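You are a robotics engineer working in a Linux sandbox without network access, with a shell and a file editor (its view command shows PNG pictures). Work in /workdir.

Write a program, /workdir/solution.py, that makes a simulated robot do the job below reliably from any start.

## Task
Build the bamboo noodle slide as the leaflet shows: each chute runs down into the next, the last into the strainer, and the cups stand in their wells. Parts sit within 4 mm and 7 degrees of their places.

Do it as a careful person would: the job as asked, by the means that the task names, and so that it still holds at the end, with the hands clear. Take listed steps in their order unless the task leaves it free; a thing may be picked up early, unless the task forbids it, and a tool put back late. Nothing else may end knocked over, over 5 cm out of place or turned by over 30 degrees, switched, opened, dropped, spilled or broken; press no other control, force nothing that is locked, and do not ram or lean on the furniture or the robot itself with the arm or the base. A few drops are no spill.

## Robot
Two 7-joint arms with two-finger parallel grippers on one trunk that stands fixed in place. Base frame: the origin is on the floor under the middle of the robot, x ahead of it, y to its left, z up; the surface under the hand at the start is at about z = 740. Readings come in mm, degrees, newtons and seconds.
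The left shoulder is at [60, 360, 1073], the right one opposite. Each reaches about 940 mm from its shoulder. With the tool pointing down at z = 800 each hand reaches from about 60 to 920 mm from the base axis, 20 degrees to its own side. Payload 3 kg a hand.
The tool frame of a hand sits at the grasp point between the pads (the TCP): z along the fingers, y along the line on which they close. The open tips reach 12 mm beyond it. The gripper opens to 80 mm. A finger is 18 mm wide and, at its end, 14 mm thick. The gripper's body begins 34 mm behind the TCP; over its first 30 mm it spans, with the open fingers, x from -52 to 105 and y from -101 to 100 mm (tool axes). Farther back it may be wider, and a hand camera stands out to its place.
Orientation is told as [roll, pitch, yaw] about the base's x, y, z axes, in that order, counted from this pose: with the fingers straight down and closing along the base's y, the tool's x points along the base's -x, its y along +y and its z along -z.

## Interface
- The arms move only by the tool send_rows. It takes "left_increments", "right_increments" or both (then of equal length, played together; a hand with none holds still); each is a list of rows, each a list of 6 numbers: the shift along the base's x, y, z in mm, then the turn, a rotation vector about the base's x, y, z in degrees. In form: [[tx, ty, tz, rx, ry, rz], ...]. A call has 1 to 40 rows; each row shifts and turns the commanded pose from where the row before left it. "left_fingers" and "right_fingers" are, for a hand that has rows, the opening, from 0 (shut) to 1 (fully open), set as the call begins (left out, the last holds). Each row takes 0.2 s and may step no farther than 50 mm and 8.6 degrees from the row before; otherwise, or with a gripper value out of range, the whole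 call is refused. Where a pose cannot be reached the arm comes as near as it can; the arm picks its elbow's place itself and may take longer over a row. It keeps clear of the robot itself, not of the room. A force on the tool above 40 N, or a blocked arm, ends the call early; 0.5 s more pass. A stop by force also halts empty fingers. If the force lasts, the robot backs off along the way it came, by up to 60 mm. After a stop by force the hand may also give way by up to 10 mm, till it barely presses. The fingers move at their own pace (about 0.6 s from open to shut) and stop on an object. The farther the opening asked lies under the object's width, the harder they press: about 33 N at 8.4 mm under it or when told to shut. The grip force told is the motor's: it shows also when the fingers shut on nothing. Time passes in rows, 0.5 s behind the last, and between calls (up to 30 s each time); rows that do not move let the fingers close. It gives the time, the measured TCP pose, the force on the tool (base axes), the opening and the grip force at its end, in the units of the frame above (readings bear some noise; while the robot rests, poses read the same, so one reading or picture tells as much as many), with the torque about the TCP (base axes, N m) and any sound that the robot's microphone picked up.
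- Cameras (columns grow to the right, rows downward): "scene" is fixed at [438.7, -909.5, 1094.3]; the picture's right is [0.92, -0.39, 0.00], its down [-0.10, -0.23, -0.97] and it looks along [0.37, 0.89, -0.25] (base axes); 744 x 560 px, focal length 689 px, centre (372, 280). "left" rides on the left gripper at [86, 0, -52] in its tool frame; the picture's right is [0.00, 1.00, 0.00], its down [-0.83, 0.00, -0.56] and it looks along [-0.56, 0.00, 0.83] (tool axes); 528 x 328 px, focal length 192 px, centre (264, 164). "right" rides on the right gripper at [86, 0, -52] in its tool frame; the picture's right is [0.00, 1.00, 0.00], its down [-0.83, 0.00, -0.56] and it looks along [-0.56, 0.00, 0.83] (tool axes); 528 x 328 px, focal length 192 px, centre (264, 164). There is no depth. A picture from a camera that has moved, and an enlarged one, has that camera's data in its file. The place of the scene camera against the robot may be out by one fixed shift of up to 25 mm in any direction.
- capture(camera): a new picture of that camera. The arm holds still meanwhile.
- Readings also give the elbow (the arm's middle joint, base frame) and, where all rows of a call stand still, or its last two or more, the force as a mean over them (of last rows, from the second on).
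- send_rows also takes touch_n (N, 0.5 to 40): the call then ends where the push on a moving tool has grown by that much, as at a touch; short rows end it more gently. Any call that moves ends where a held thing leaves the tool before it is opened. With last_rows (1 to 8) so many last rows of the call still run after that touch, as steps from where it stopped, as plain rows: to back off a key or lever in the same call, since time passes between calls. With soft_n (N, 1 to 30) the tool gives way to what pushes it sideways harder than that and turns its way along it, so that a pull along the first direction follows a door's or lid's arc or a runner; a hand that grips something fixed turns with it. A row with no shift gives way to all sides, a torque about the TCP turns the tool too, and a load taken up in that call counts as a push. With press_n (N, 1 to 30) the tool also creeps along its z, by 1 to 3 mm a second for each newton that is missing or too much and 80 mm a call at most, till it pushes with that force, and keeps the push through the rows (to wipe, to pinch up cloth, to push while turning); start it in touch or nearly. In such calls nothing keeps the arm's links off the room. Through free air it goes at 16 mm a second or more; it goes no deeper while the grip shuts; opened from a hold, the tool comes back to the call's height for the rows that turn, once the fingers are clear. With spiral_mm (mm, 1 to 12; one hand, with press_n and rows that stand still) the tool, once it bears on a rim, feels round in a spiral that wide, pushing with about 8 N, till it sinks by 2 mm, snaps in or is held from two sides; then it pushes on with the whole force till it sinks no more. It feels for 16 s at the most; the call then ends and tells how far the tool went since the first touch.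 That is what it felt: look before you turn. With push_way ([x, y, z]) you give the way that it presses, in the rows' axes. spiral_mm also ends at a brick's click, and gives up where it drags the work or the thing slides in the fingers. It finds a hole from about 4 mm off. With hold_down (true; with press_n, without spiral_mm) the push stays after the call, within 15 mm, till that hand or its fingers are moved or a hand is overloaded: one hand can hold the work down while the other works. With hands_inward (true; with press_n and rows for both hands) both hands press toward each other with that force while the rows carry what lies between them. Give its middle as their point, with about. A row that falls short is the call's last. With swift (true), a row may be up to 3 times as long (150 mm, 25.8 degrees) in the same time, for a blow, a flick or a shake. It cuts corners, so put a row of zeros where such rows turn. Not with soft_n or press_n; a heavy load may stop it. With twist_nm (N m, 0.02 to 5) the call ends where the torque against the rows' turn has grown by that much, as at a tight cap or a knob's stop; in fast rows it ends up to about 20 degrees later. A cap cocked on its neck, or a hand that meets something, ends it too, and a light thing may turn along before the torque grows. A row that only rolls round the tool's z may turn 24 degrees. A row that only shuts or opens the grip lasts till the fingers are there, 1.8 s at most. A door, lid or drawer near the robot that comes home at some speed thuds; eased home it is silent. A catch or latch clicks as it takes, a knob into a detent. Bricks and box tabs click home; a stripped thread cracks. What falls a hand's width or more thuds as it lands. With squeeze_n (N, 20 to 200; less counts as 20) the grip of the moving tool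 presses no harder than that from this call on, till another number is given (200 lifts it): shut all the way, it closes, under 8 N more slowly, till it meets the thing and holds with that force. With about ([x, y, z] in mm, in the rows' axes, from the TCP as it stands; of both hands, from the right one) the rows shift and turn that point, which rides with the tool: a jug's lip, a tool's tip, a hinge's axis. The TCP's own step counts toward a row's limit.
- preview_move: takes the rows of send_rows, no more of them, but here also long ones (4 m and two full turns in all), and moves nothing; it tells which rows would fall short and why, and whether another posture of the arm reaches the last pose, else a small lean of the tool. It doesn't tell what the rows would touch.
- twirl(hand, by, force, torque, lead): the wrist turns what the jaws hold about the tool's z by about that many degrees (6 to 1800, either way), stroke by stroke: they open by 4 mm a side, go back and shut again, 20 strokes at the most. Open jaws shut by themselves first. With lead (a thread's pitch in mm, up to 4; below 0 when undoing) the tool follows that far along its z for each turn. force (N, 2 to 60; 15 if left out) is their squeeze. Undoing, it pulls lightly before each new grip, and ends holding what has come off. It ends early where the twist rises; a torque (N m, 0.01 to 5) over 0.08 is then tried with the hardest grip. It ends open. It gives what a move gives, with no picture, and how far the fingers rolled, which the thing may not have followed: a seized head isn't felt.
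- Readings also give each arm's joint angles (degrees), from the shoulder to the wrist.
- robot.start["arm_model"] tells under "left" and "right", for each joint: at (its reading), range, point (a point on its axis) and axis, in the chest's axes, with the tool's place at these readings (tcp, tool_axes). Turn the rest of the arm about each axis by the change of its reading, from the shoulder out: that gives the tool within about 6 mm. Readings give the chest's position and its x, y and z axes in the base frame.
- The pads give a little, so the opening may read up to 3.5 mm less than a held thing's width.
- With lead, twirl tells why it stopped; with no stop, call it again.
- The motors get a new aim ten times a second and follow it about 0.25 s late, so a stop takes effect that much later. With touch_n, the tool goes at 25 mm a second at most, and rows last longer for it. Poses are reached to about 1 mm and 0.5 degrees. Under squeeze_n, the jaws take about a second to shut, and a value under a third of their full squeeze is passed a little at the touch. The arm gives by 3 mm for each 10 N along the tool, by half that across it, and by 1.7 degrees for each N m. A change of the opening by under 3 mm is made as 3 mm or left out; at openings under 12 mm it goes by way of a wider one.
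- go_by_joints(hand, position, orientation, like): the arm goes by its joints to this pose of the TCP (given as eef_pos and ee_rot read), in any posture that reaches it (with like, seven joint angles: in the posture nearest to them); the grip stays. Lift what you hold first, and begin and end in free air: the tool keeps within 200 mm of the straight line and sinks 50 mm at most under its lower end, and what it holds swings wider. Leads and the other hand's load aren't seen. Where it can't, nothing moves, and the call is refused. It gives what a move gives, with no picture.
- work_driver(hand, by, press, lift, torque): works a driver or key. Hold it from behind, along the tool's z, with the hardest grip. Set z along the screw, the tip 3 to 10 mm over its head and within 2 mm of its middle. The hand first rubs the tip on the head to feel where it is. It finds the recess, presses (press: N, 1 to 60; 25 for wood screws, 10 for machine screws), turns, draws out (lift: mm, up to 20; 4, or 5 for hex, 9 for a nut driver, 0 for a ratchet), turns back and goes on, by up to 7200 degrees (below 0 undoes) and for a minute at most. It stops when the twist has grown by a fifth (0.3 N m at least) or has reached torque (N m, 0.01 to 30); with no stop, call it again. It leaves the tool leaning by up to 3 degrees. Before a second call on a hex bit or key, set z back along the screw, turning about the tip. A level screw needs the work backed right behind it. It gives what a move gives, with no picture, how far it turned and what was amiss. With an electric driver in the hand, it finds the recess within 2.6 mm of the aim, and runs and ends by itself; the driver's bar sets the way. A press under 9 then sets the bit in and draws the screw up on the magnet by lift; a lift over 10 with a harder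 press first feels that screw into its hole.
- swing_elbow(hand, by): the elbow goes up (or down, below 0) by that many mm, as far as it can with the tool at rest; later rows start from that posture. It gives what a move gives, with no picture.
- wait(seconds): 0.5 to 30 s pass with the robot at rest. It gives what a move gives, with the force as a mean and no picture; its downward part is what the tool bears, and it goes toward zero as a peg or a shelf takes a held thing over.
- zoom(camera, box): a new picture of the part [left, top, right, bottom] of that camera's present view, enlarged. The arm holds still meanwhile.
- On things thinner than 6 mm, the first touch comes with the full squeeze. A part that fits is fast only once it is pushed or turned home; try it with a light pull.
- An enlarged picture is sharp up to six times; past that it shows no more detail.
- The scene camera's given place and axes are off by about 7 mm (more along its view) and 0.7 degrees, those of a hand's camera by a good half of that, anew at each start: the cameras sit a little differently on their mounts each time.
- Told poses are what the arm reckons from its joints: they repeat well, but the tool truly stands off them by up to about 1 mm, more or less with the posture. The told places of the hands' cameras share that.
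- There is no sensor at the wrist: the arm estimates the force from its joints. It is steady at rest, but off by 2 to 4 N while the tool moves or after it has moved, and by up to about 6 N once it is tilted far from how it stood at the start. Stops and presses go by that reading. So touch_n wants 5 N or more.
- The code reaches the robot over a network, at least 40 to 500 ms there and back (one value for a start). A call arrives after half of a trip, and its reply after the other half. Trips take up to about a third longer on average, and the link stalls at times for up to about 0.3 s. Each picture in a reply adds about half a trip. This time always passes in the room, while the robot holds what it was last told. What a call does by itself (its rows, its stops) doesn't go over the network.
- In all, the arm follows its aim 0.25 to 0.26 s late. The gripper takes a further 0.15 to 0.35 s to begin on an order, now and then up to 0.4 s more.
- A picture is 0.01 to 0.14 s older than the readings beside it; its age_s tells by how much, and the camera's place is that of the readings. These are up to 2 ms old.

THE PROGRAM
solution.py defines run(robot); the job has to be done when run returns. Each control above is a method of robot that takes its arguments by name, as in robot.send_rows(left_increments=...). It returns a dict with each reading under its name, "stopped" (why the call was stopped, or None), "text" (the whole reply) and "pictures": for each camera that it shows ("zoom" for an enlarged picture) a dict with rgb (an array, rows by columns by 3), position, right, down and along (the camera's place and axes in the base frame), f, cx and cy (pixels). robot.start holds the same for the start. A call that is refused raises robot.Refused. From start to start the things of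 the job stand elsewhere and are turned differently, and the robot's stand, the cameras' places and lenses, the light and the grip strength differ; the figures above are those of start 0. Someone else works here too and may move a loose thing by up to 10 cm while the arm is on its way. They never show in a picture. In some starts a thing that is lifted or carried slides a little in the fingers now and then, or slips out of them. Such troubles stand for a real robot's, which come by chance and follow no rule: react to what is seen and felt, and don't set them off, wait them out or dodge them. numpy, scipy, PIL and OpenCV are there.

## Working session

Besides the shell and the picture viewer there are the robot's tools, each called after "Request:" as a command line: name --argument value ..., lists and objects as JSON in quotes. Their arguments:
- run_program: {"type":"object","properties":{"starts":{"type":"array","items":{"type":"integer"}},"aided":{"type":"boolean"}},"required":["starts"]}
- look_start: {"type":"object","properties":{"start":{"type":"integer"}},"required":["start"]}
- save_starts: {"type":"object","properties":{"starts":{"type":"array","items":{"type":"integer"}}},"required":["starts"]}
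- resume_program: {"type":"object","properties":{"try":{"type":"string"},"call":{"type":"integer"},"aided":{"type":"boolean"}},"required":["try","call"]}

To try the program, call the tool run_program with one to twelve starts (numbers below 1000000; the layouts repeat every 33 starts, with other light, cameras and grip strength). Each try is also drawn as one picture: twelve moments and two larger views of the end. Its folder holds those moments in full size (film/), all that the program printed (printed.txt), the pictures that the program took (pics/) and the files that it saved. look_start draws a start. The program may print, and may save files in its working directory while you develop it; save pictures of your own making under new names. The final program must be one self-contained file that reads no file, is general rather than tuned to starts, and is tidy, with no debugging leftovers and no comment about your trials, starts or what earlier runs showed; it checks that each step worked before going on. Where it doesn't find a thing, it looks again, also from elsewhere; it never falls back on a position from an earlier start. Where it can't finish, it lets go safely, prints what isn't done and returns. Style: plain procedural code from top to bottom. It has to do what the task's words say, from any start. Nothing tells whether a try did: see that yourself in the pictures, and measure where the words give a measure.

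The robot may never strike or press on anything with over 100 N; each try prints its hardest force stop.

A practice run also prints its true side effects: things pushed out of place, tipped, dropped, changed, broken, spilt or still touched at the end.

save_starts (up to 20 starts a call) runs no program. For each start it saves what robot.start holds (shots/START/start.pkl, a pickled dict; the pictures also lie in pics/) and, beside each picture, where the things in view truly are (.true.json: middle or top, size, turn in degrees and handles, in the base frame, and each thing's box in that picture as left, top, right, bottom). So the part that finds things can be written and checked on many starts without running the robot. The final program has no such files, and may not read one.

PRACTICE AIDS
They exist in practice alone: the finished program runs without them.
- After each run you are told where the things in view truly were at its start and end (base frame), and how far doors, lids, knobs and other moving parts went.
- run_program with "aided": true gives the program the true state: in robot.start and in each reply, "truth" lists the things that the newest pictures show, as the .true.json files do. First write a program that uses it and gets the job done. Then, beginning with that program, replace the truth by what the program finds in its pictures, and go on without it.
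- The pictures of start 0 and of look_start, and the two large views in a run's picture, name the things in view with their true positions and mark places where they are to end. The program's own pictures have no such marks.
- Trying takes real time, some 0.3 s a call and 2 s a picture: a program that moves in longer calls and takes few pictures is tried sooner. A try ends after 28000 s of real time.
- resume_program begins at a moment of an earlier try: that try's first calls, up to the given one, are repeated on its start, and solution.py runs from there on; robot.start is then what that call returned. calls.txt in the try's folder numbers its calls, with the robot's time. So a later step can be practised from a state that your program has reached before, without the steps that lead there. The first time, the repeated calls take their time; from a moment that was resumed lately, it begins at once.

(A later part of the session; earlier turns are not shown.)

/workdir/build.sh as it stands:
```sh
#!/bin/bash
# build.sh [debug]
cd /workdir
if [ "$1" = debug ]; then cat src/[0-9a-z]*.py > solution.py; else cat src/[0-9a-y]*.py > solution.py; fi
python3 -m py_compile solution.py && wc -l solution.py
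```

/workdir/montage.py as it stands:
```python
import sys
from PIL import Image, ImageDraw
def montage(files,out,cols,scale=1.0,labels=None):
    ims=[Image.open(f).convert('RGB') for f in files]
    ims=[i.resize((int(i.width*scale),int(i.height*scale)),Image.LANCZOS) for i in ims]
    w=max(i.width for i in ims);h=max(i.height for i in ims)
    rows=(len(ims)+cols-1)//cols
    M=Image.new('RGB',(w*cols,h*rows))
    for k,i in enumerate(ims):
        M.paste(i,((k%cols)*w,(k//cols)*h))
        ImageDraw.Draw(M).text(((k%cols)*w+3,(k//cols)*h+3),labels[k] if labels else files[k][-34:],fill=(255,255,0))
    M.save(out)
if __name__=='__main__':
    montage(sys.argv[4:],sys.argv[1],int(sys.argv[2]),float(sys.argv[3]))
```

```bash
cd /workdir && cat src/e_act.py src/z_debug.py
```

```text
# ---------------------------------------------------------------- moving

PARKING = {hand: tool_of(np.array([660, 510 * SIDE[hand], 1075, 0, -25, -80.0 * SIDE[hand]])) for hand in HANDS}


def other_hand(hand):
    return HANDS[hand == "left"]


def tool_now(hand):
    reading = world["reading"]
    axes = Rotation.from_euler("xyz", reading[hand + "_ee_rot"], degrees=True).as_matrix()
    return frame(reading[hand + "_eef_pos"], axes @ DOWN)


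def opening_now(hand):
    return world["reading"][hand + "_opening"]


def is_at(hand, tool, shift, angle):
    off = difference(tool_now(hand), tool)
    return np.linalg.norm(off[:3]) < shift and np.linalg.norm(off[3:]) < angle


def send(hand, poses, **options):
    """Leads the commanded pose through the given poses, a row each; False if something stopped it."""
    for first in range(0, len(poses), 40):
        chain = [world["aims"][hand]] + poses[first:first + 40]
        rows = [difference(after, before).tolist() for before, after in zip(chain, chain[1:])]
        world["reading"] = world["robot"].send_rows(**{hand + "_increments": rows}, **options)
        world["aims"][hand] = chain[-1]
        if world["reading"]["stopped"]:
            start, way = chain[1][:3, 3], unit(chain[-1][:3, 3] - chain[1][:3, 3])
            world["aims"][hand] = frame(start + way * (way @ (tool_now(hand)[:3, 3] - start)), chain[-1][:3, :3])
            break
    if not is_at(hand, world["aims"][hand], 3.5, 2):
        world["aims"][hand] = tool_now(hand)
    return not world["reading"]["stopped"]


def poses_between(a, b, pace):
    count = max(1, int(np.ceil(max(np.linalg.norm(b[:3] - a[:3]) / pace,
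                                   (np.linalg.norm(b[3:5] - a[3:5]) + abs(b[5] - a[5])) / min(7.5, pace / 2)))))
    return [tool_of(a + (b - a) * k / count) for k in range(1, count + 1)]


def glide(hand, tool, pace=15.0, **options):
    """A short straight move."""
    a, b = numbers_of(hand, world["aims"][hand]), numbers_of(hand, tool)
    b[5] = a[5] + (b[5] - a[5] + 180) % 360 - 180
    return send(hand, poses_between(a, b, pace) + [tool] * ("touch_n" not in options), **options)


def feel_to(hand, start, end, point, pace, touch):
    """Goes to start and from there to end by touch, making up for what a point of the tool was off at start."""
    if not glide(hand, start) or not is_at(hand, start, 4, 2):
        return False
    off = carry(start, point) - carry(tool_now(hand), point)
    off *= np.linalg.norm(off) > 0.6
    count = int(np.linalg.norm(end[:3, 3] - start[:3, 3]) / pace) + 1
    poses = [shifted(start, off + (end[:3, 3] - start[:3, 3]) * k / count) for k in range(count + 1)]
    return send(hand, poses, touch_n=touch)


def set_fingers(hand, opening):
    send(hand, [world["aims"][hand]], **{hand + "_fingers": opening / 80})


def travel(hand, tool, load=None):
    """Goes to a pose by a free path."""
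    held = None if load is None else (load["kind"], load["hold"])
    path = route(hand, world["aims"][hand], tool, opening_now(hand), surroundings(load), held)
    if path is None:
        return False
    poses = [pose for a, b in zip(path, path[1:]) for pose in poses_between(a, b, 38 if load is None else 30) + [tool_of(b)]]
    if not send(hand, poses + [tool]):
        return False
    return is_at(hand, tool, 3.5, 2) or is_at(hand, tool, 15, 6) and glide(hand, tool) and is_at(hand, tool, 3.5, 2)


def is_contorted(hand):
    joints = world["reading"][hand + "_joint angles"]
    return max(abs(joints[0]), abs(joints[2])) > 70 or abs(joints[4]) > 100


def park(hand):
    """Takes an arm back to its own side, from where its camera watches the board."""
    if not is_at(hand, PARKING[hand], 10, 10):
        set_fingers(hand, max(opening_now(hand), 60) if room(hand, tool_now(hand), 60, surroundings()) > 5 else opening_now(hand))
        if not travel(hand, PARKING[hand]):
            return False
    if is_contorted(hand):
        reading = world["reading"]
        try:
            world["reading"] = world["robot"].go_by_joints(hand=hand, position=reading[hand + "_eef_pos"],
                                                           orientation=reading[hand + "_ee_rot"], like=[-15, 15, 0, 100, 0, 60, -100])
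            world["aims"][hand] = tool_now(hand)
        except world["robot"].Refused:
            pass
    return True


# ---------------------------------------------------------------- looking

SHAKE = np.array([0.3, 0.3, 0.3, 0.05, 0.05, 0.05])
STANDING = np.array([4, 4, 0.6, 0.15, 0.15, 6])
LOOKOUTS = [("left", (700, 330, 1070, 0, 0, 0)), ("left", (590, 90, 1070, 0, 0, 35)),
            ("left", (720, 290, 1080, -4, -14, -75)), ("left", (750, 200, 1070, 0, 30, -180)),
            ("right", (600, -110, 1030, 0, 0, -25)), ("right", (640, -330, 1040, 0, 0, 0)),
            ("right", (700, -330, 1030, 0, 0, 80)), ("right", (750, -220, 1020, 0, 30, 180))]


def look(hand, *subjects, whole=True):
    """A whole picture from the hand's camera, and an enlarged one of each set of points."""
    robot, shake, camera = world["robot"], np.zeros(6), world["cameras"][hand]
    replies = [robot.capture(camera=hand)] if whole else []
    for points in subjects:
        pixels, _, inside = project(dict(camera, told=tool_now(hand) @ camera["told"]), points)
        if inside.sum() >= 3:
            low, high = pixels[inside].min(0) - 5, pixels[inside].max(0) + 5
            half = camera["size"] * np.clip(((high - low) / camera["size"]).max(), 1 / 6, 1) / 2
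            middle = np.clip((low + high) / 2, half, camera["size"] - half)
            if half[0] < 0.42 * camera["size"][0] or not whole:
                replies.append(robot.zoom(camera=hand, box=np.r_[middle - half, middle + half].tolist()))
    other = other_hand(hand)
    blinds = [(tool_now(hand), body) for body in fingers_at(opening_now(hand)) + [PALM]]
    blinds += [(tool_now(other), body) for body in fingers_at(opening_now(other)) + HAND]
    return [view_of(next(iter(reply["pictures"].values())), camera["mount"], shake, blinds) for reply in replies]


def skin_of(thing):
    return carry(thing["pose"], MODELS[thing["kind"]]["skin"])


def middle_of(thing):
    return carry(thing["pose"], MODELS[thing["kind"]]["middle"])


def present():
    return [thing for thing in world["things"] if not thing["lost"]]


def assembly():
    """The board and what is built on it, as one group to fit."""
    built = [thing for thing in present() if thing["step"] is not None]
    return built, frame(world["board"]["pose"][:3, 3]), np.array([3, 3, 0.7, 0.1, 0.1, 1])


def fit_standing(thing, views, loyalty=0.1):
    """Fits a loose thing on the table; a post also by the way its square peg is turned, keeping to
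    the known turn unless another fits better by more than the loyalty."""
    adjust([([thing], frame(thing["pose"][:3, 3]), STANDING)], views, present(), (4, 3, 2, 1.5, 1, 1))
    if thing["kind"] in POSTS and lean_of(thing["pose"]) < 10:
        others, trials = [other for other in present() if other is not thing], []
        for yaw in range(0, 90, 15):
            trial = dict(thing, pose=thing["pose"] @ upright(0, 0, 0, yaw))
            adjust([([trial], frame(trial["pose"][:3, 3]), np.array([0.3, 0.3, 0.2, 0.03, 0.03, 10]))], views, others,
                   (1.5, 1.2, 1, 0.8, 0.6, 0.5))
            share, count = support(trial, views, others, 0.3, True)
            trials.append((share + loyalty * (yaw == 0), trial["pose"]))
        best = max(trials, key=lambda entry: entry[0])[1]
        thing["pose"] = best @ upright(0, 0, 0, -90 * round((yaw_of(best) - yaw_of(thing["pose"])) / 90))
    return support(thing, views, present())


def overlaps(thing, others):
    bodies = [(thing["pose"], body) for body in MODELS[thing["kind"]]["solids"]]
    points = np.vstack([skin_of(other) for other in others] + [np.zeros((1, 3))])
    return gap(bodies, points[np.argsort(-points[:, 2])], False) < -2.5


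def identify(views, area):
    """Looks in the pictures for every lost thing, and puts those that it finds back on the map."""
    wides = [view for view in views if view["f"] < 1.1 * min(other["f"] for other in views)]
    finds = []
    for kind in {thing["kind"] for thing in world["things"] if thing["lost"]}:
        for pose, score in candidates(kind, np.eye(4), area, wides, world["table"], 2 * PARTS.get(kind, 1) + 3):
            trial = new_thing(kind, pose)
            adjust([([trial], frame(pose[:3, 3]), STANDING * (2, 2, 0.1, 0.1, 0.1, 1))], wides, present(), (3, 2, 1.5))
            share, count = support(trial, wides, present(), 1.5 if kind == "leaflet" else 0.7)
            if score > 0.5 and share > 0.4 and count > 30:
                finds.append((score + share, trial))
    for _, trial in sorted(finds, key=lambda entry: -entry[0]):
        lost = [thing for thing in world["things"] if thing["lost"] and thing["kind"] == trial["kind"]]
        if lost and not overlaps(trial, present()):
            thing = min(lost, key=lambda thing: np.linalg.norm(thing["pose"][:3, 3] - trial["pose"][:3, 3]))
            thing.update(pose=trial["pose"], lost=False, step=None, failed=[])
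            if thing["kind"] in PARTS:
                fit_standing(thing, views, 0)


def lookout(hand, numbers, *subjects):
    """Takes pictures from a standpoint over the table, raised as far as it takes to be clear."""
    for rise in range(0, 240, 30):
        tool = tool_of(np.array(numbers, float) + (-rise / 2, 0, rise, 0, 0, 0))
        if strain(hand, tool) < np.inf and room(hand, tool, 80, surroundings()) >= AMPLE:
            return look(hand, *subjects) if travel(hand, tool) else []
    return []


def survey():
    """Finds the board, calibrates the hand cameras on it, and finds the parts and the leaflet."""
    views, area = [], (540, 1100, -520, 560)
    middle, sides = block((680, 880), (-190, 170), [760]), block((700, 960), (170, 420), (780, 930))
    for hand in HANDS:
        here = tool_now(hand)
        glide(hand, raised(here, max(0, 1090 - here[2, 3])), 30)
    park("right")
    for hand in HANDS:
        for numbers in (numbers for side, numbers in LOOKOUTS if side == hand):
            views += lookout(hand, numbers, *([middle, sides] if hand == "left" else [middle]))
        park(hand)
    wides = [view for view in views if view["f"] < 1.1 * min(other["f"] for other in views)]
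    for pose, _ in candidates("board", np.eye(4), (600, 1000, -300, 300), wides, world["table"], 3)[:2]:
        board = dict(new_thing("board", pose), step="board")
        for values in [camera["mount"] for camera in world["cameras"].values()] + [view["shake"] for view in views]:
            values[:] = 0
        adjust([([board], frame(pose[:3, 3]), np.array([20, 20, 0.4, 0.01, 0.01, 5]))], views, [],
               (10, 10, 8, 6, 5, 4, 3, 2, 1.5, 1, 1), SHAKE, np.array([4, 4, 4, 0.5, 0.5, 0.5]))
        if support(board, views, [])[0] > 0.6:
            world.update(board=board, table=board["pose"][2, 3], things=[board])
            for kind, count in dict(PARTS, leaflet=1).items():
                world["things"] += [dict(new_thing(kind, np.eye(4)), lost=True) for _ in range(count)]
            identify(views, area)
            return True
    return False


def search(first):
    """Looks over the table for lost things, beginning with the given hand."""
    views = []
    for hand in (first, other_hand(first)):
        set_fingers(hand, 80)
        for numbers in (numbers for side, numbers in LOOKOUTS[::-1] if side == hand):
            views += lookout(hand, numbers)
            if views:
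                adjust([assembly()], views[-1:], present(), (3, 2, 1), SHAKE)
                check_map(views[-1:])
            if len(views) > 1:
                identify(views, (540, 1100, -520, 560))
            if len(present()) == len(world["things"]):
                return
        park(hand)


def check_map(views):
    """Marks loose things near the camera as lost if they are not where they were. True if all is as it was."""
    eye, unchanged = lens_of(views[0])[:3, 3], True
    for thing in present():
        if thing["step"] is None and thing["kind"] in PARTS and "hold" not in thing and np.linalg.norm(middle_of(thing) - eye) < 420:
            share, count = support(thing, views[:1], present(), 1.6)
            if count >= 40 and share < 0.45:
                thing["lost"], unchanged = True, False
    return unchanged


# ---------------------------------------------------------------- taking and placing

CLASPED = np.array([2.0, 0.7, 2.0, 1.0, 3.0, 1.0])
PINCHED = np.array([2.0, 1.0, 2.0, 3.0, 4.0, 4.0])
TRIES = [(0, 0), (0, 0), (-2, 0), (2, 0), (0, 2), (0, -2), (-3.5, 0), (3.5, 0)]


def is_holding(hand, grip):
    return abs(opening_now(hand) - grip["width"]) < max(2.2, 0.12 * grip["width"])


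def take(move):
    """Goes to the part, looks at it again, grips it and lifts it clear."""
    hand, thing, grip = move["hand"], move["thing"], move["grip"]
    set_fingers(hand, grip["opening"])
    if not travel(hand, backed(thing["pose"] @ grip["tool"], STANDOFF)):
        thing["failed"].append((hand, grip))
        return False
    views, expected = look(hand, skin_of(thing)), thing["pose"]
    share, count = fit_standing(thing, views)
    if share < 0.45 or count < 30:
        thing.update(pose=expected, lost=True)
    if not check_map(views) or thing["lost"]:
        return False
    if not MODELS[thing["kind"]]["symmetry"]:
        thing["pose"] = thing["pose"] @ upright(0, 0, 0, yaw_of(expected) - yaw_of(thing["pose"]))
    off = difference(thing["pose"], expected)
    tool = thing["pose"] @ grip["tool"]
    if np.linalg.norm(off[:3]) > 4 or abs(off[5]) > 5 or room(hand, tool, grip["opening"], surroundings(thing)) < 1:
        return False
    if not (feel_to(hand, backed(tool, STANDOFF - 12), tool, (0, 0, 0), 5, 9) and is_at(hand, tool, 3, 2)):
        thing["failed"].append((hand, grip))
        glide(hand, backed(tool, STANDOFF))
        return False
    set_fingers(hand, 0)
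    thing["hold"] = inverse(tool_now(hand)) @ thing["pose"]
    if is_holding(hand, grip) and glide(hand, raised(world["aims"][hand], HOVER + 8), 8) and is_holding(hand, grip):
        return True
    if is_holding(hand, grip):
        glide(hand, tool, 4, touch_n=6)
    let_go(move)
    thing["lost"] = True
    return False


def let_go(move):
    hand, thing = move["hand"], move["thing"]
    thing["pose"] = tool_now(hand) @ thing.pop("hold")
    set_fingers(hand, move["grip"]["opening"])
    glide(hand, backed(world["aims"][hand], STANDOFF), 9)


def measure_held(move, on_assembly):
    """Measures how the part sits in the fingers, and in the same pictures where the assembly is."""
    hand, thing = move["hand"], move["thing"]
    tool = tool_now(hand)
    thing["pose"] = tool @ thing["hold"]
    foot = carry(thing["pose"], drum(45, -HOVER, 45, 0))
    views = look(hand, foot, *([carry(tool, drum(20, -30, 20, 5))] if thing["kind"] in POSTS else []))
    leeway = PINCHED if move["grip"]["width"] < 10 else CLASPED
    groups = [([thing], tool, leeway)] + [assembly()] * on_assembly
    if on_assembly and MODELS[thing["kind"]]["symmetry"]:
        views += look(other_hand(hand), carry(thing["pose"], drum(70, -60, 70, 60)), whole=False)
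    adjust(groups, views, present(), (3, 3, 2, 1.5, 1, 1, 0.7, 0.7), SHAKE)
    share, count = support(thing, views, present())
    if share < 0.6:
        first = thing["pose"]
        thing["pose"] = polish(thing["kind"], first, tool, leeway * 3, views[:1], world["table"], (5, 4, 3, 2, 1.5, 1), 700)[0]
        adjust(groups, views, present(), (3, 3, 2, 1.5, 1, 1, 0.7, 0.7), SHAKE)
        if support(thing, views, present())[0] < share + 0.05:
            thing["pose"] = first
        share, count = support(thing, views, present())
    unshake = views[0]["told"] @ inverse(nudged(views[0]["told"], views[0]["shake"]))
    for member in (member for group in groups for member in group[0]):
        member["pose"] = unshake @ member["pose"]
    thing["hold"] = inverse(tool) @ thing["pose"]
    return share > 0.4


def nearest_like(goal, thing):
    """Of the poses that are as good as the goal for this part, the one turned most like the part."""
    symmetry = MODELS[thing["kind"]]["symmetry"] or 0.001
    return goal @ upright(0, 0, 0, symmetry * round(yaw_of(inverse(goal) @ thing["pose"]) / symmetry))


def put(move, name):
    """Carries the held part over its place, lines it up by sight and lowers it by touch. True if it went home."""
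    hand, thing = move["hand"], move["thing"]
    if not travel(hand, raised(move["goal"], HOVER) @ inverse(thing["hold"]), thing):
        return False
    for offset in TRIES:
        for _ in range(3):
            if not is_holding(hand, move["grip"]):
                return False
            measure_held(move, move["final"])
            goal = shifted(nearest_like(seat_of(name) if move["final"] else move["goal"], thing), (*offset, 0))
            tool = goal @ inverse(thing["hold"])
            if strain(hand, tool, 714) == np.inf or room(hand, tool, move["grip"]["width"], surroundings(thing)) < 0:
                return False
            if is_at(hand, raised(tool, HOVER), 5, 1.8):
                break
            glide(hand, raised(tool, HOVER))
        feel_to(hand, raised(tool, PEG + 5), raised(tool, -3), thing["hold"][:3, 3], 2.2, 7)
        if not is_holding(hand, move["grip"]):
            return False
        if (tool_now(hand) @ thing["hold"])[2, 3] - goal[2, 3] < 3.5:
            return True
        glide(hand, raised(tool, HOVER), 6)
    return False


def check_seat(name, thing, views):
    """Whether the pictures show the part sitting in its place."""
    thing["step"] = None
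    thing["pose"] = nearest_like(seat_of(name), thing)
    adjust([([thing], frame(thing["pose"][:3, 3]), np.array([2, 2, 2, 1, 1, 2])), assembly()], views, present(),
           (4, 3, 2, 1.5, 1, 1))
    share, count = support(thing, views, present())
    off = difference(thing["pose"], nearest_like(seat_of(name), thing))
    seated = share > 0.45 and count > 30 and np.linalg.norm(off[:3]) < 3 and np.linalg.norm(off[3:]) < 5
    if seated:
        thing["step"] = name
    return seated


def carry_out(move, name):
    """Makes one move: takes a part and puts it into its place or onto the table."""
    hand, thing = move["hand"], move["thing"]
    if not take(move):
        return
    thing["moves"] += 1
    if not put(move, name):
        thing["failed"].append((hand, move["grip"]))
        if is_holding(hand, move["grip"]):
            move = dict(move, final=False, goal=thing["pose"])
            set_down(move)
        else:
            thing.pop("hold")
            thing["lost"] = True
            return
    let_go(move)
    views = look(hand, skin_of(thing))
    if not (move["final"] and check_seat(name, thing, views)):
        thing["lost"] = move["final"] or fit_standing(thing, views)[0] < 0.45
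    check_map(views)


def set_down(move):
    """Puts a part that cannot be placed as it is held back on the table."""
    hand, thing = move["hand"], move["thing"]
    points = surroundings(thing)
    for spot in free_spots(thing, points, ()):
        for yaw in range(0, 360, 45) if MODELS[thing["kind"]]["symmetry"] < 360 else (0,):
            goal = spot @ upright(0, 0, 0, yaw)
            if access(hand, goal @ inverse(thing["hold"]), move["grip"]["opening"], points) < 3:
                if put(dict(move, goal=goal), None) or not is_holding(hand, move["grip"]):
                    return


def install(name):
    """Works on one step of the leaflet until its part is in place or no way is left."""
    step, hand = STEPS[name], "left"
    for _ in range(12):
        if any(thing["step"] == name for thing in present()):
            break
        if any(thing["lost"] and not thing.get("sought") for thing in world["things"]):
            search(hand)
            for thing in world["things"]:
                thing["sought"] = thing["lost"]
        parts = [thing for thing in present() if thing["kind"] == step["kind"] and thing["step"] is None]
        move = next_move(parts, seat_of(name)) if parts else dict(cost=np.inf)
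        if move["cost"] == np.inf:
            break
        hand = move["hand"]
        park(other_hand(hand))
        if is_contorted(hand):
            park(hand)
        carry_out(move, name)


def run(robot):
    chest = np.array(robot.start["chest position"])
    world.update(robot=robot, reading=robot.start, things=[], board=None, table=740.0, cameras={}, aims={},
                 shoulders={hand: chest + robot.start["arm_model"][hand]["point"][0] for hand in HANDS})
    for hand in HANDS:
        camera = view_of(robot.start["pictures"][hand], np.zeros(6), np.zeros(6), [])
        world["cameras"][hand] = dict(camera, told=inverse(tool_now(hand)) @ camera["told"])
        world["aims"][hand] = tool_now(hand)
    if survey() or survey():
        for name, step in STEPS.items():
            if any(thing["step"] == step["base"] for thing in present()):
                install(name)
    for hand in HANDS:
        park(hand)
    missing = [name for name in STEPS if not any(thing["step"] == name for thing in present())]
    print("Not done: " + ", ".join(missing) if missing else "The noodle slide is built.")


# ---- debug layer (development only)
import builtins, pickle, time, traceback, functools
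np.set_printoptions(suppress=True, linewidth=200, precision=1)
_f = open('out.txt', 'w'); _depth = [0]; _n = [0]; _t0 = time.time()
def log(*a): builtins.print('%5.0f' % world.get('reading', {}).get('time', 0), ' ' * _depth[0], *a, file=_f, flush=True)
def _short(a):
    if isinstance(a, dict) and 'grip' in a:
        g = a['grip']; return '<%s %s w%d lean%d hd%d final=%s cost%.1f at %s goal %s>' % (a['hand'], a['thing']['kind'], g['width'], np.degrees(np.arccos(min(1, -g['tool'][2, 2]))), g['heading'], a.get('final'), a['cost'], _short(a['thing']['pose']), _short(a['goal']))
    if isinstance(a, dict) and 'kind' in a and 'pose' in a: return '<%s %s>' % (a['kind'], _short(a['pose']))
    if isinstance(a, np.ndarray) and a.shape == (4, 4): return '(%.1f,%.1f,%.1f|y%.1f l%.1f)' % (*a[:3, 3], yaw_of(a), lean_of(a))
    if isinstance(a, list): return '[%d]' % len(a)
    if isinstance(a, tuple): return '(' + ','.join(_short(x) for x in a) + ')'
    if isinstance(a, (float, np.floating)): return '%.2f' % a
    return str(a)[:60]
def _wrap(name, before=True, after=None):
    fn = globals()[name]
    @functools.wraps(fn)
    def w(*a, **k):
        if before: log(name, *[_short(x) for x in a])
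        _depth[0] += 1; t = time.process_time()
        try: r = fn(*a, **k)
        finally: _depth[0] -= 1
        t = time.process_time() - t
        if after: after(r, *a, **k)
        elif not before or (r is not None and r is not True): log(name, '->', _short(r), *([] if before else [_short(x) for x in a]), 'cpu %.0f' % t if t > 3 else '')
        return r
    globals()[name] = w
class _Robot:
    def __init__(s, r): s.Refused = r.Refused; s.r = r; s.start = r.start; s.calls = 0
    def __getattr__(s, name):
        def f(**k):
            r = getattr(s.r, name)(**k); s.calls += 1
            if name == 'send_rows' and (r['stopped'] or 'touch_n' in k):
                h = 'left' if 'left_increments' in k else 'right'
                log('  #%d' % s.calls, 'STOP' if r['stopped'] else 'no touch', str(r['stopped'])[:150], r[h + '_eef_pos'], 'F', r[h + '_force'], 'o', r[h + '_opening'])
            if 'sound' in str(r.get('text', '')).lower() and name == 'send_rows': log('  SOUND', [l for l in r['text'].split('\n') if 'sound' in l.lower()])
            if name == 'go_by_joints': log('NOTE go_by_joints', r[k['hand'] + '_joint angles'])
            if 'truth' in r and name == 'capture': s.truth = r['truth']
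            return r
        return f
def _after_look(views, hand, *s, **k):
    _n[0] += 1
    slim = [dict({k: v for k, v in view.items() if k not in ('logs', 'clues')}, jpg=cv2.imencode('.png', view['raw'][..., ::-1])[1], raw=None) for view in views]
    pickle.dump(dict(views=slim, things=[{k: v for k, v in t.items() if k != 'failed'} for t in world['things']], table=world['table'], reading={k: v for k, v in world['reading'].items() if k != 'pictures'}, truth=getattr(world['robot'], 'truth', None)), open('look%03d.pkl' % _n[0], 'wb'))
    log('look%03d' % _n[0], '#%d' % world['robot'].calls, hand, numbers_of(hand, tool_now(hand)), [int(v['f']) for v in views], 'o', opening_now(hand), 'q', np.round(world['reading'][hand + '_joint angles'][3:]))
_view_of = view_of
def view_of(picture, *a): return dict(_view_of(picture, *a), raw=np.asarray(picture['rgb']))
def _after_held(r, move, on):
    th = move['thing']; d = difference(th['hold'] @ move['grip']['tool'], np.eye(4))
    log('held', r, 'slip(tool)', d, 'pose', _short(th['pose']), 'board', _short(world['board']['pose']), 'sup', _last.get(id(th)))
_last = {}
def _after_support(r, thing, *a, **k): _last[id(thing)] = (round(float(r[0]), 2), r[1])
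def _after_travel(r, hand, tool, load=None):
    d = difference(tool_now(hand), tool)
    if not r or np.abs(d).max() > 2: log('travel', r, hand, numbers_of(hand, tool), 'err', d, world['reading'][hand + '_joint angles'])
def _after_map(r, views):
    if not r: log('check_map lost', [(_short(t), _last.get(id(t))) for t in world['things'] if t['lost']])
def _after_identify(r, *a): log('identified', *[_short(t) + ('LOST' if t['lost'] else '') for t in world['things'] if t['step'] in (None, 'board')], [c['mount'] for c in world['cameras'].values()])
def _after_seat(r, name, thing, views): log('check_seat', name, r, difference(thing['pose'], nearest_like(seat_of(name), thing)), _last.get(id(thing)))
def _after_fingers(r, hand, o):
    if o == 0: log('closed', opening_now(hand), world['reading'][hand + '_grasp_force'], world['reading'][hand + '_force'])
def _after_settle(r, hand, tool):
    if not is_at(hand, tool, .6, .4): log('settle', r, difference(tool_now(hand), tool), world['reading'][hand + '_joint angles'])
def _after_feel(r, hand, start, end, point, *a):
    log('felt', r, 'off at point', carry(tool_now(hand), point) - carry(end, point), 'track', difference(tool_now(hand), world['aims'][hand]))
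def _after_route(r, *a):
    if r is None: log('NO ROUTE', a[0], numbers_of(a[0], a[1]), numbers_of(a[0], a[2]))
for _name in ('install', 'carry_out', 'search', 'set_down', 'survey'): _wrap(_name)
for _name in ('fit_standing',): _wrap(_name, False)
def _only_false(name):
    _wrap(name, False, lambda r, *a, **k: None if r else log(name, 'FAILED'))
for _name in ('take', 'put'): _only_false(_name)
for _name, _fn in dict(look=_after_look, measure_held=_after_held, support=_after_support, travel=_after_travel, check_map=_after_map, identify=_after_identify, check_seat=_after_seat, set_fingers=_after_fingers, feel_to=_after_feel, route=_after_route).items(): _wrap(_name, False, _fn)
_run = run
def run(robot):
    try: _run(_Robot(robot))
    except Exception:
        log(traceback.format_exc()); raise
    log('END real %.0f cpu %.0f' % (time.time() - _t0, time.process_time()))
```

```bash
cd /workdir && cat brief.py lib.py t5.py && ./build.sh debug && df -h /workdir | tail -1 && du -sh runs
```

```text
import sys,re,glob
# brief.py RUN [starts] : anomalies only
for d in sorted(glob.glob('runs/%s_start*'%sys.argv[1]),key=lambda d:int(d.split('start')[1])):
    if len(sys.argv)>2 and d.split('start')[1] not in sys.argv[2:]: continue
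    L=open(d+'/out.txt').read().split('\n'); print('==',d); last=''; shown=True; stops=0; moves=0
    for i,l in enumerate(L):
        if 'carry_out <' in l: last=l; shown=False; moves+=1
        bad=any(k in l for k in('FAILED','NO ROUTE','travel False','search','set_down','check_map lost','SOUND','Traceback','Error','END','settle False','NOTE','held False')) or ('check_seat' in l and 'False' in l) or ('STOP' in l and ('changed by as much' not in l or int(re.search(r'row (\d+)',l).group(1))<8))
        if 'held True' in l:
            v=[float(x) for x in re.search(r'\[(.*?)\]',l).group(1).split()]
            if max(map(abs,v))>(6 if ' tub ' in last else 3): bad=True
        if bad:
            if not shown and 'END' not in l: print(re.sub(r'\.\d','',last.replace('carry_out ',''))[:150]); shown=True
            l=re.sub(r'; the commanded pose[^\[]*',' ',l).replace('the force on the tool changed by as much as was asked','touch').replace('stopped in ','')
            print(re.sub(r' +',' ',l)[:190], 'moves %d'%moves if 'END' in l else '')
import glob,pickle,time,sys,json,os
os.environ['OPENBLAS_NUM_THREADS']='1'
from PIL import Image
for f in sorted(glob.glob('/workdir/src/[0-9a-y]*.py')): exec(compile(open(f).read(),f,'exec'))
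from montage import montage
np.set_printoptions(suppress=True,linewidth=170,precision=2)
NM={'noodle slide board':'board','shortest bamboo post':'post 1','short bamboo post':'post 2','medium bamboo post':'post 3','tall bamboo post':'post 4','tallest bamboo post':'post 5','bamboo chute':'chute','bamboo water spout':'spout','wooden tub':'tub','red strainer':'strainer','dipping cup':'cup'}
def true_things(s):
    from lay import truth
    out=[]
    for t in truth(s):
        k=NM[t['name']]; T=upright(*t['centre'][:2],740,t['yaw'])
        if k=='spout': T=T@frame((-14,0,0))
        if k=='chute': T=T@frame((1,0,0))
        out.append(dict(kind=k,pose=T))
    return out
def tool_read(r,h): return frame(r[h+'_eef_pos'],Rotation.from_euler('xyz',r[h+'_ee_rot'],degrees=True).as_matrix()@np.diag([-1.,1,-1]))
def load_views(path,scene=False):
    L=pickle.load(open(path,'rb')); mounts={h:np.zeros(6) for h in('left','right','scene')}; shakes={}; V=[]
    for tag,rep,r in L:
        h=rep['camera']
        if h=='scene' and not scene: continue
        p=list(rep['pictures'].values())[0]; hh='left' if h=='scene' else h
        v=view_of(p,mounts[h],shakes.setdefault((h,tuple(np.round(p['position']))),np.zeros(6)),[(tool_read(r,hh),b) for b in fingers_at(r[hh+'_opening'])+[PALM]]); v['hand']=h; v['tag']=tag; v['rgb']=p['rgb']; v['r']=r; V.append(v)
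    return V,mounts
def overlay(view,things,scale=1,bodies=()):
    im=np.ascontiguousarray(view['rgb'] if 'rgb' in view else np.clip(np.exp(view['logs'])-12,0,255).astype(np.uint8))
    im=cv2.resize(im,None,fx=scale,fy=scale,interpolation=cv2.INTER_CUBIC)
    f=lambda p:tuple(int(x) for x in ((p+.5)*scale-.5)*8)
    for t in things:
        e=visible_edges(t,view,things)
        if len(e)==0: continue
        e=placed(t['pose'],e); miss,c,g=measure_edges(view,e,1.2); ok=(abs(miss)<np.maximum(.8,.6*np.linalg.norm(g,axis=1)))&(c>.06)
        for p,o in zip(project(view,e[:,:3])[0],ok): cv2.circle(im,f(p),8,(255,0,255) if o else (255,160,0),-1,cv2.LINE_AA,3)
    for pose,b in bodies:
        px,d,_=project(view,carry(pose,b['corners']))
        if (d>5).all(): cv2.polylines(im,[cv2.convexHull((((px+.5)*scale-.5)).astype(np.int32))],True,(255,255,0),1)
    return im
def show(ims,out='/tmp/m.png',cols=2):
    h=max(i.shape[0] for i in ims); w=max(i.shape[1] for i in ims); rows=-(-len(ims)//cols); M=np.zeros((h*rows,w*cols,3),np.uint8)
    for k,i in enumerate(ims): M[k//cols*h:k//cols*h+i.shape[0],k%cols*w:k%cols*w+i.shape[1]]=i
    Image.fromarray(M).save(out)

def load_look(run,n):
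    d=pickle.load(open('/workdir/runs/%s/look%03d.pkl'%(run,n),'rb'))
    for v in d['views']:
        v['rgb']=np.ascontiguousarray(cv2.imdecode(v['jpg'],1)[...,::-1]); v['logs']=np.log(cv2.GaussianBlur(v['rgb'].astype(np.float32),(0,0),.8)+12)
    for t in d['things']: t['failed']=[]
    b=[t for t in d['things'] if t['kind']=='board']
    world.update(things=d['things'],table=d['table'],board=b[0] if b else None,reading=d['reading'],shoulders={h:np.array([60,360*SIDE[h],1073.]) for h in HANDS})
    return d
from lib import *
LEAF={1:(1008,-246,-3),2:(1002,-248,-2),5:(973,-354,10),8:(984,-274,-8),10:(950,-301,1),11:(915,-272,0),12:(927,-322,9),14:(916,-331,2)}
def setup(s):
    T=[new_thing(t['kind'],t['pose']) for t in true_things(s)]
    far=max(t['pose'][0,3] for t in T if t['kind']=='chute')
    x,y,w=LEAF.get(s,(max(far+65,925),-300,0)); T.append(new_thing('leaflet',upright(x,y,740,w)))
    world.update(things=T,table=740.,board=[t for t in T if t['kind']=='board'][0],shoulders={h:np.array([60,360*SIDE[h],1073.]) for h in HANDS})
if __name__=='__main__':
  for s in map(int,sys.argv[1:]):
    setup(s); out=[]; t0=time.time(); tr=0
    at={h:tool_of(np.array([430,430*SIDE[h],1120,0,0,0.])) for h in HANDS}
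    for name,st in STEPS.items():
        for k in range(6):
            parts=[t for t in world['things'] if t['kind']==st['kind'] and t['step'] is None]
            m=next_move(parts,seat_of(name))
            if m['cost']==np.inf: out.append(name+' FAIL'); break
            th,h,g=m['thing'],m['hand'],m['grip']; t1=time.time()
            r1=route(h,at[h],backed(th['pose']@g['tool'],STANDOFF),g['opening'],surroundings(),None)
            r2=route(h,raised(th['pose']@g['tool'],HOVER+8),raised(m['goal']@g['tool'],HOVER),g['width'],surroundings(th),(th['kind'],inverse(g['tool'])))
            tr+=time.time()-t1
            at[h]=backed(m['goal']@g['tool'],STANDOFF)
            lean=np.degrees(np.arccos(min(1,-g['tool'][2,2])))
            if m['cost']>2 or not m['final'] or r1 is None or r2 is None:
                out.append('%s%s %s %.1f w%d l%d%s%s'%(name,'' if m['final'] else '[%s>%d,%d]'%(th['kind'],*m['goal'][:2,3]),h[0],m['cost'],g['width'],lean,' NOROUTE1' if r1 is None else '',' NOROUTE2' if r2 is None else ''))
            th['pose']=m['goal']; th['moves']+=1
            if m['final']: th['step']=name; break
    print(s,round(time.time()-t0),round(tr),'; '.join(out),flush=True)
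1422 solution.py
/dev/vda        252G  2.0G   80G   3% /
511M	runs
```

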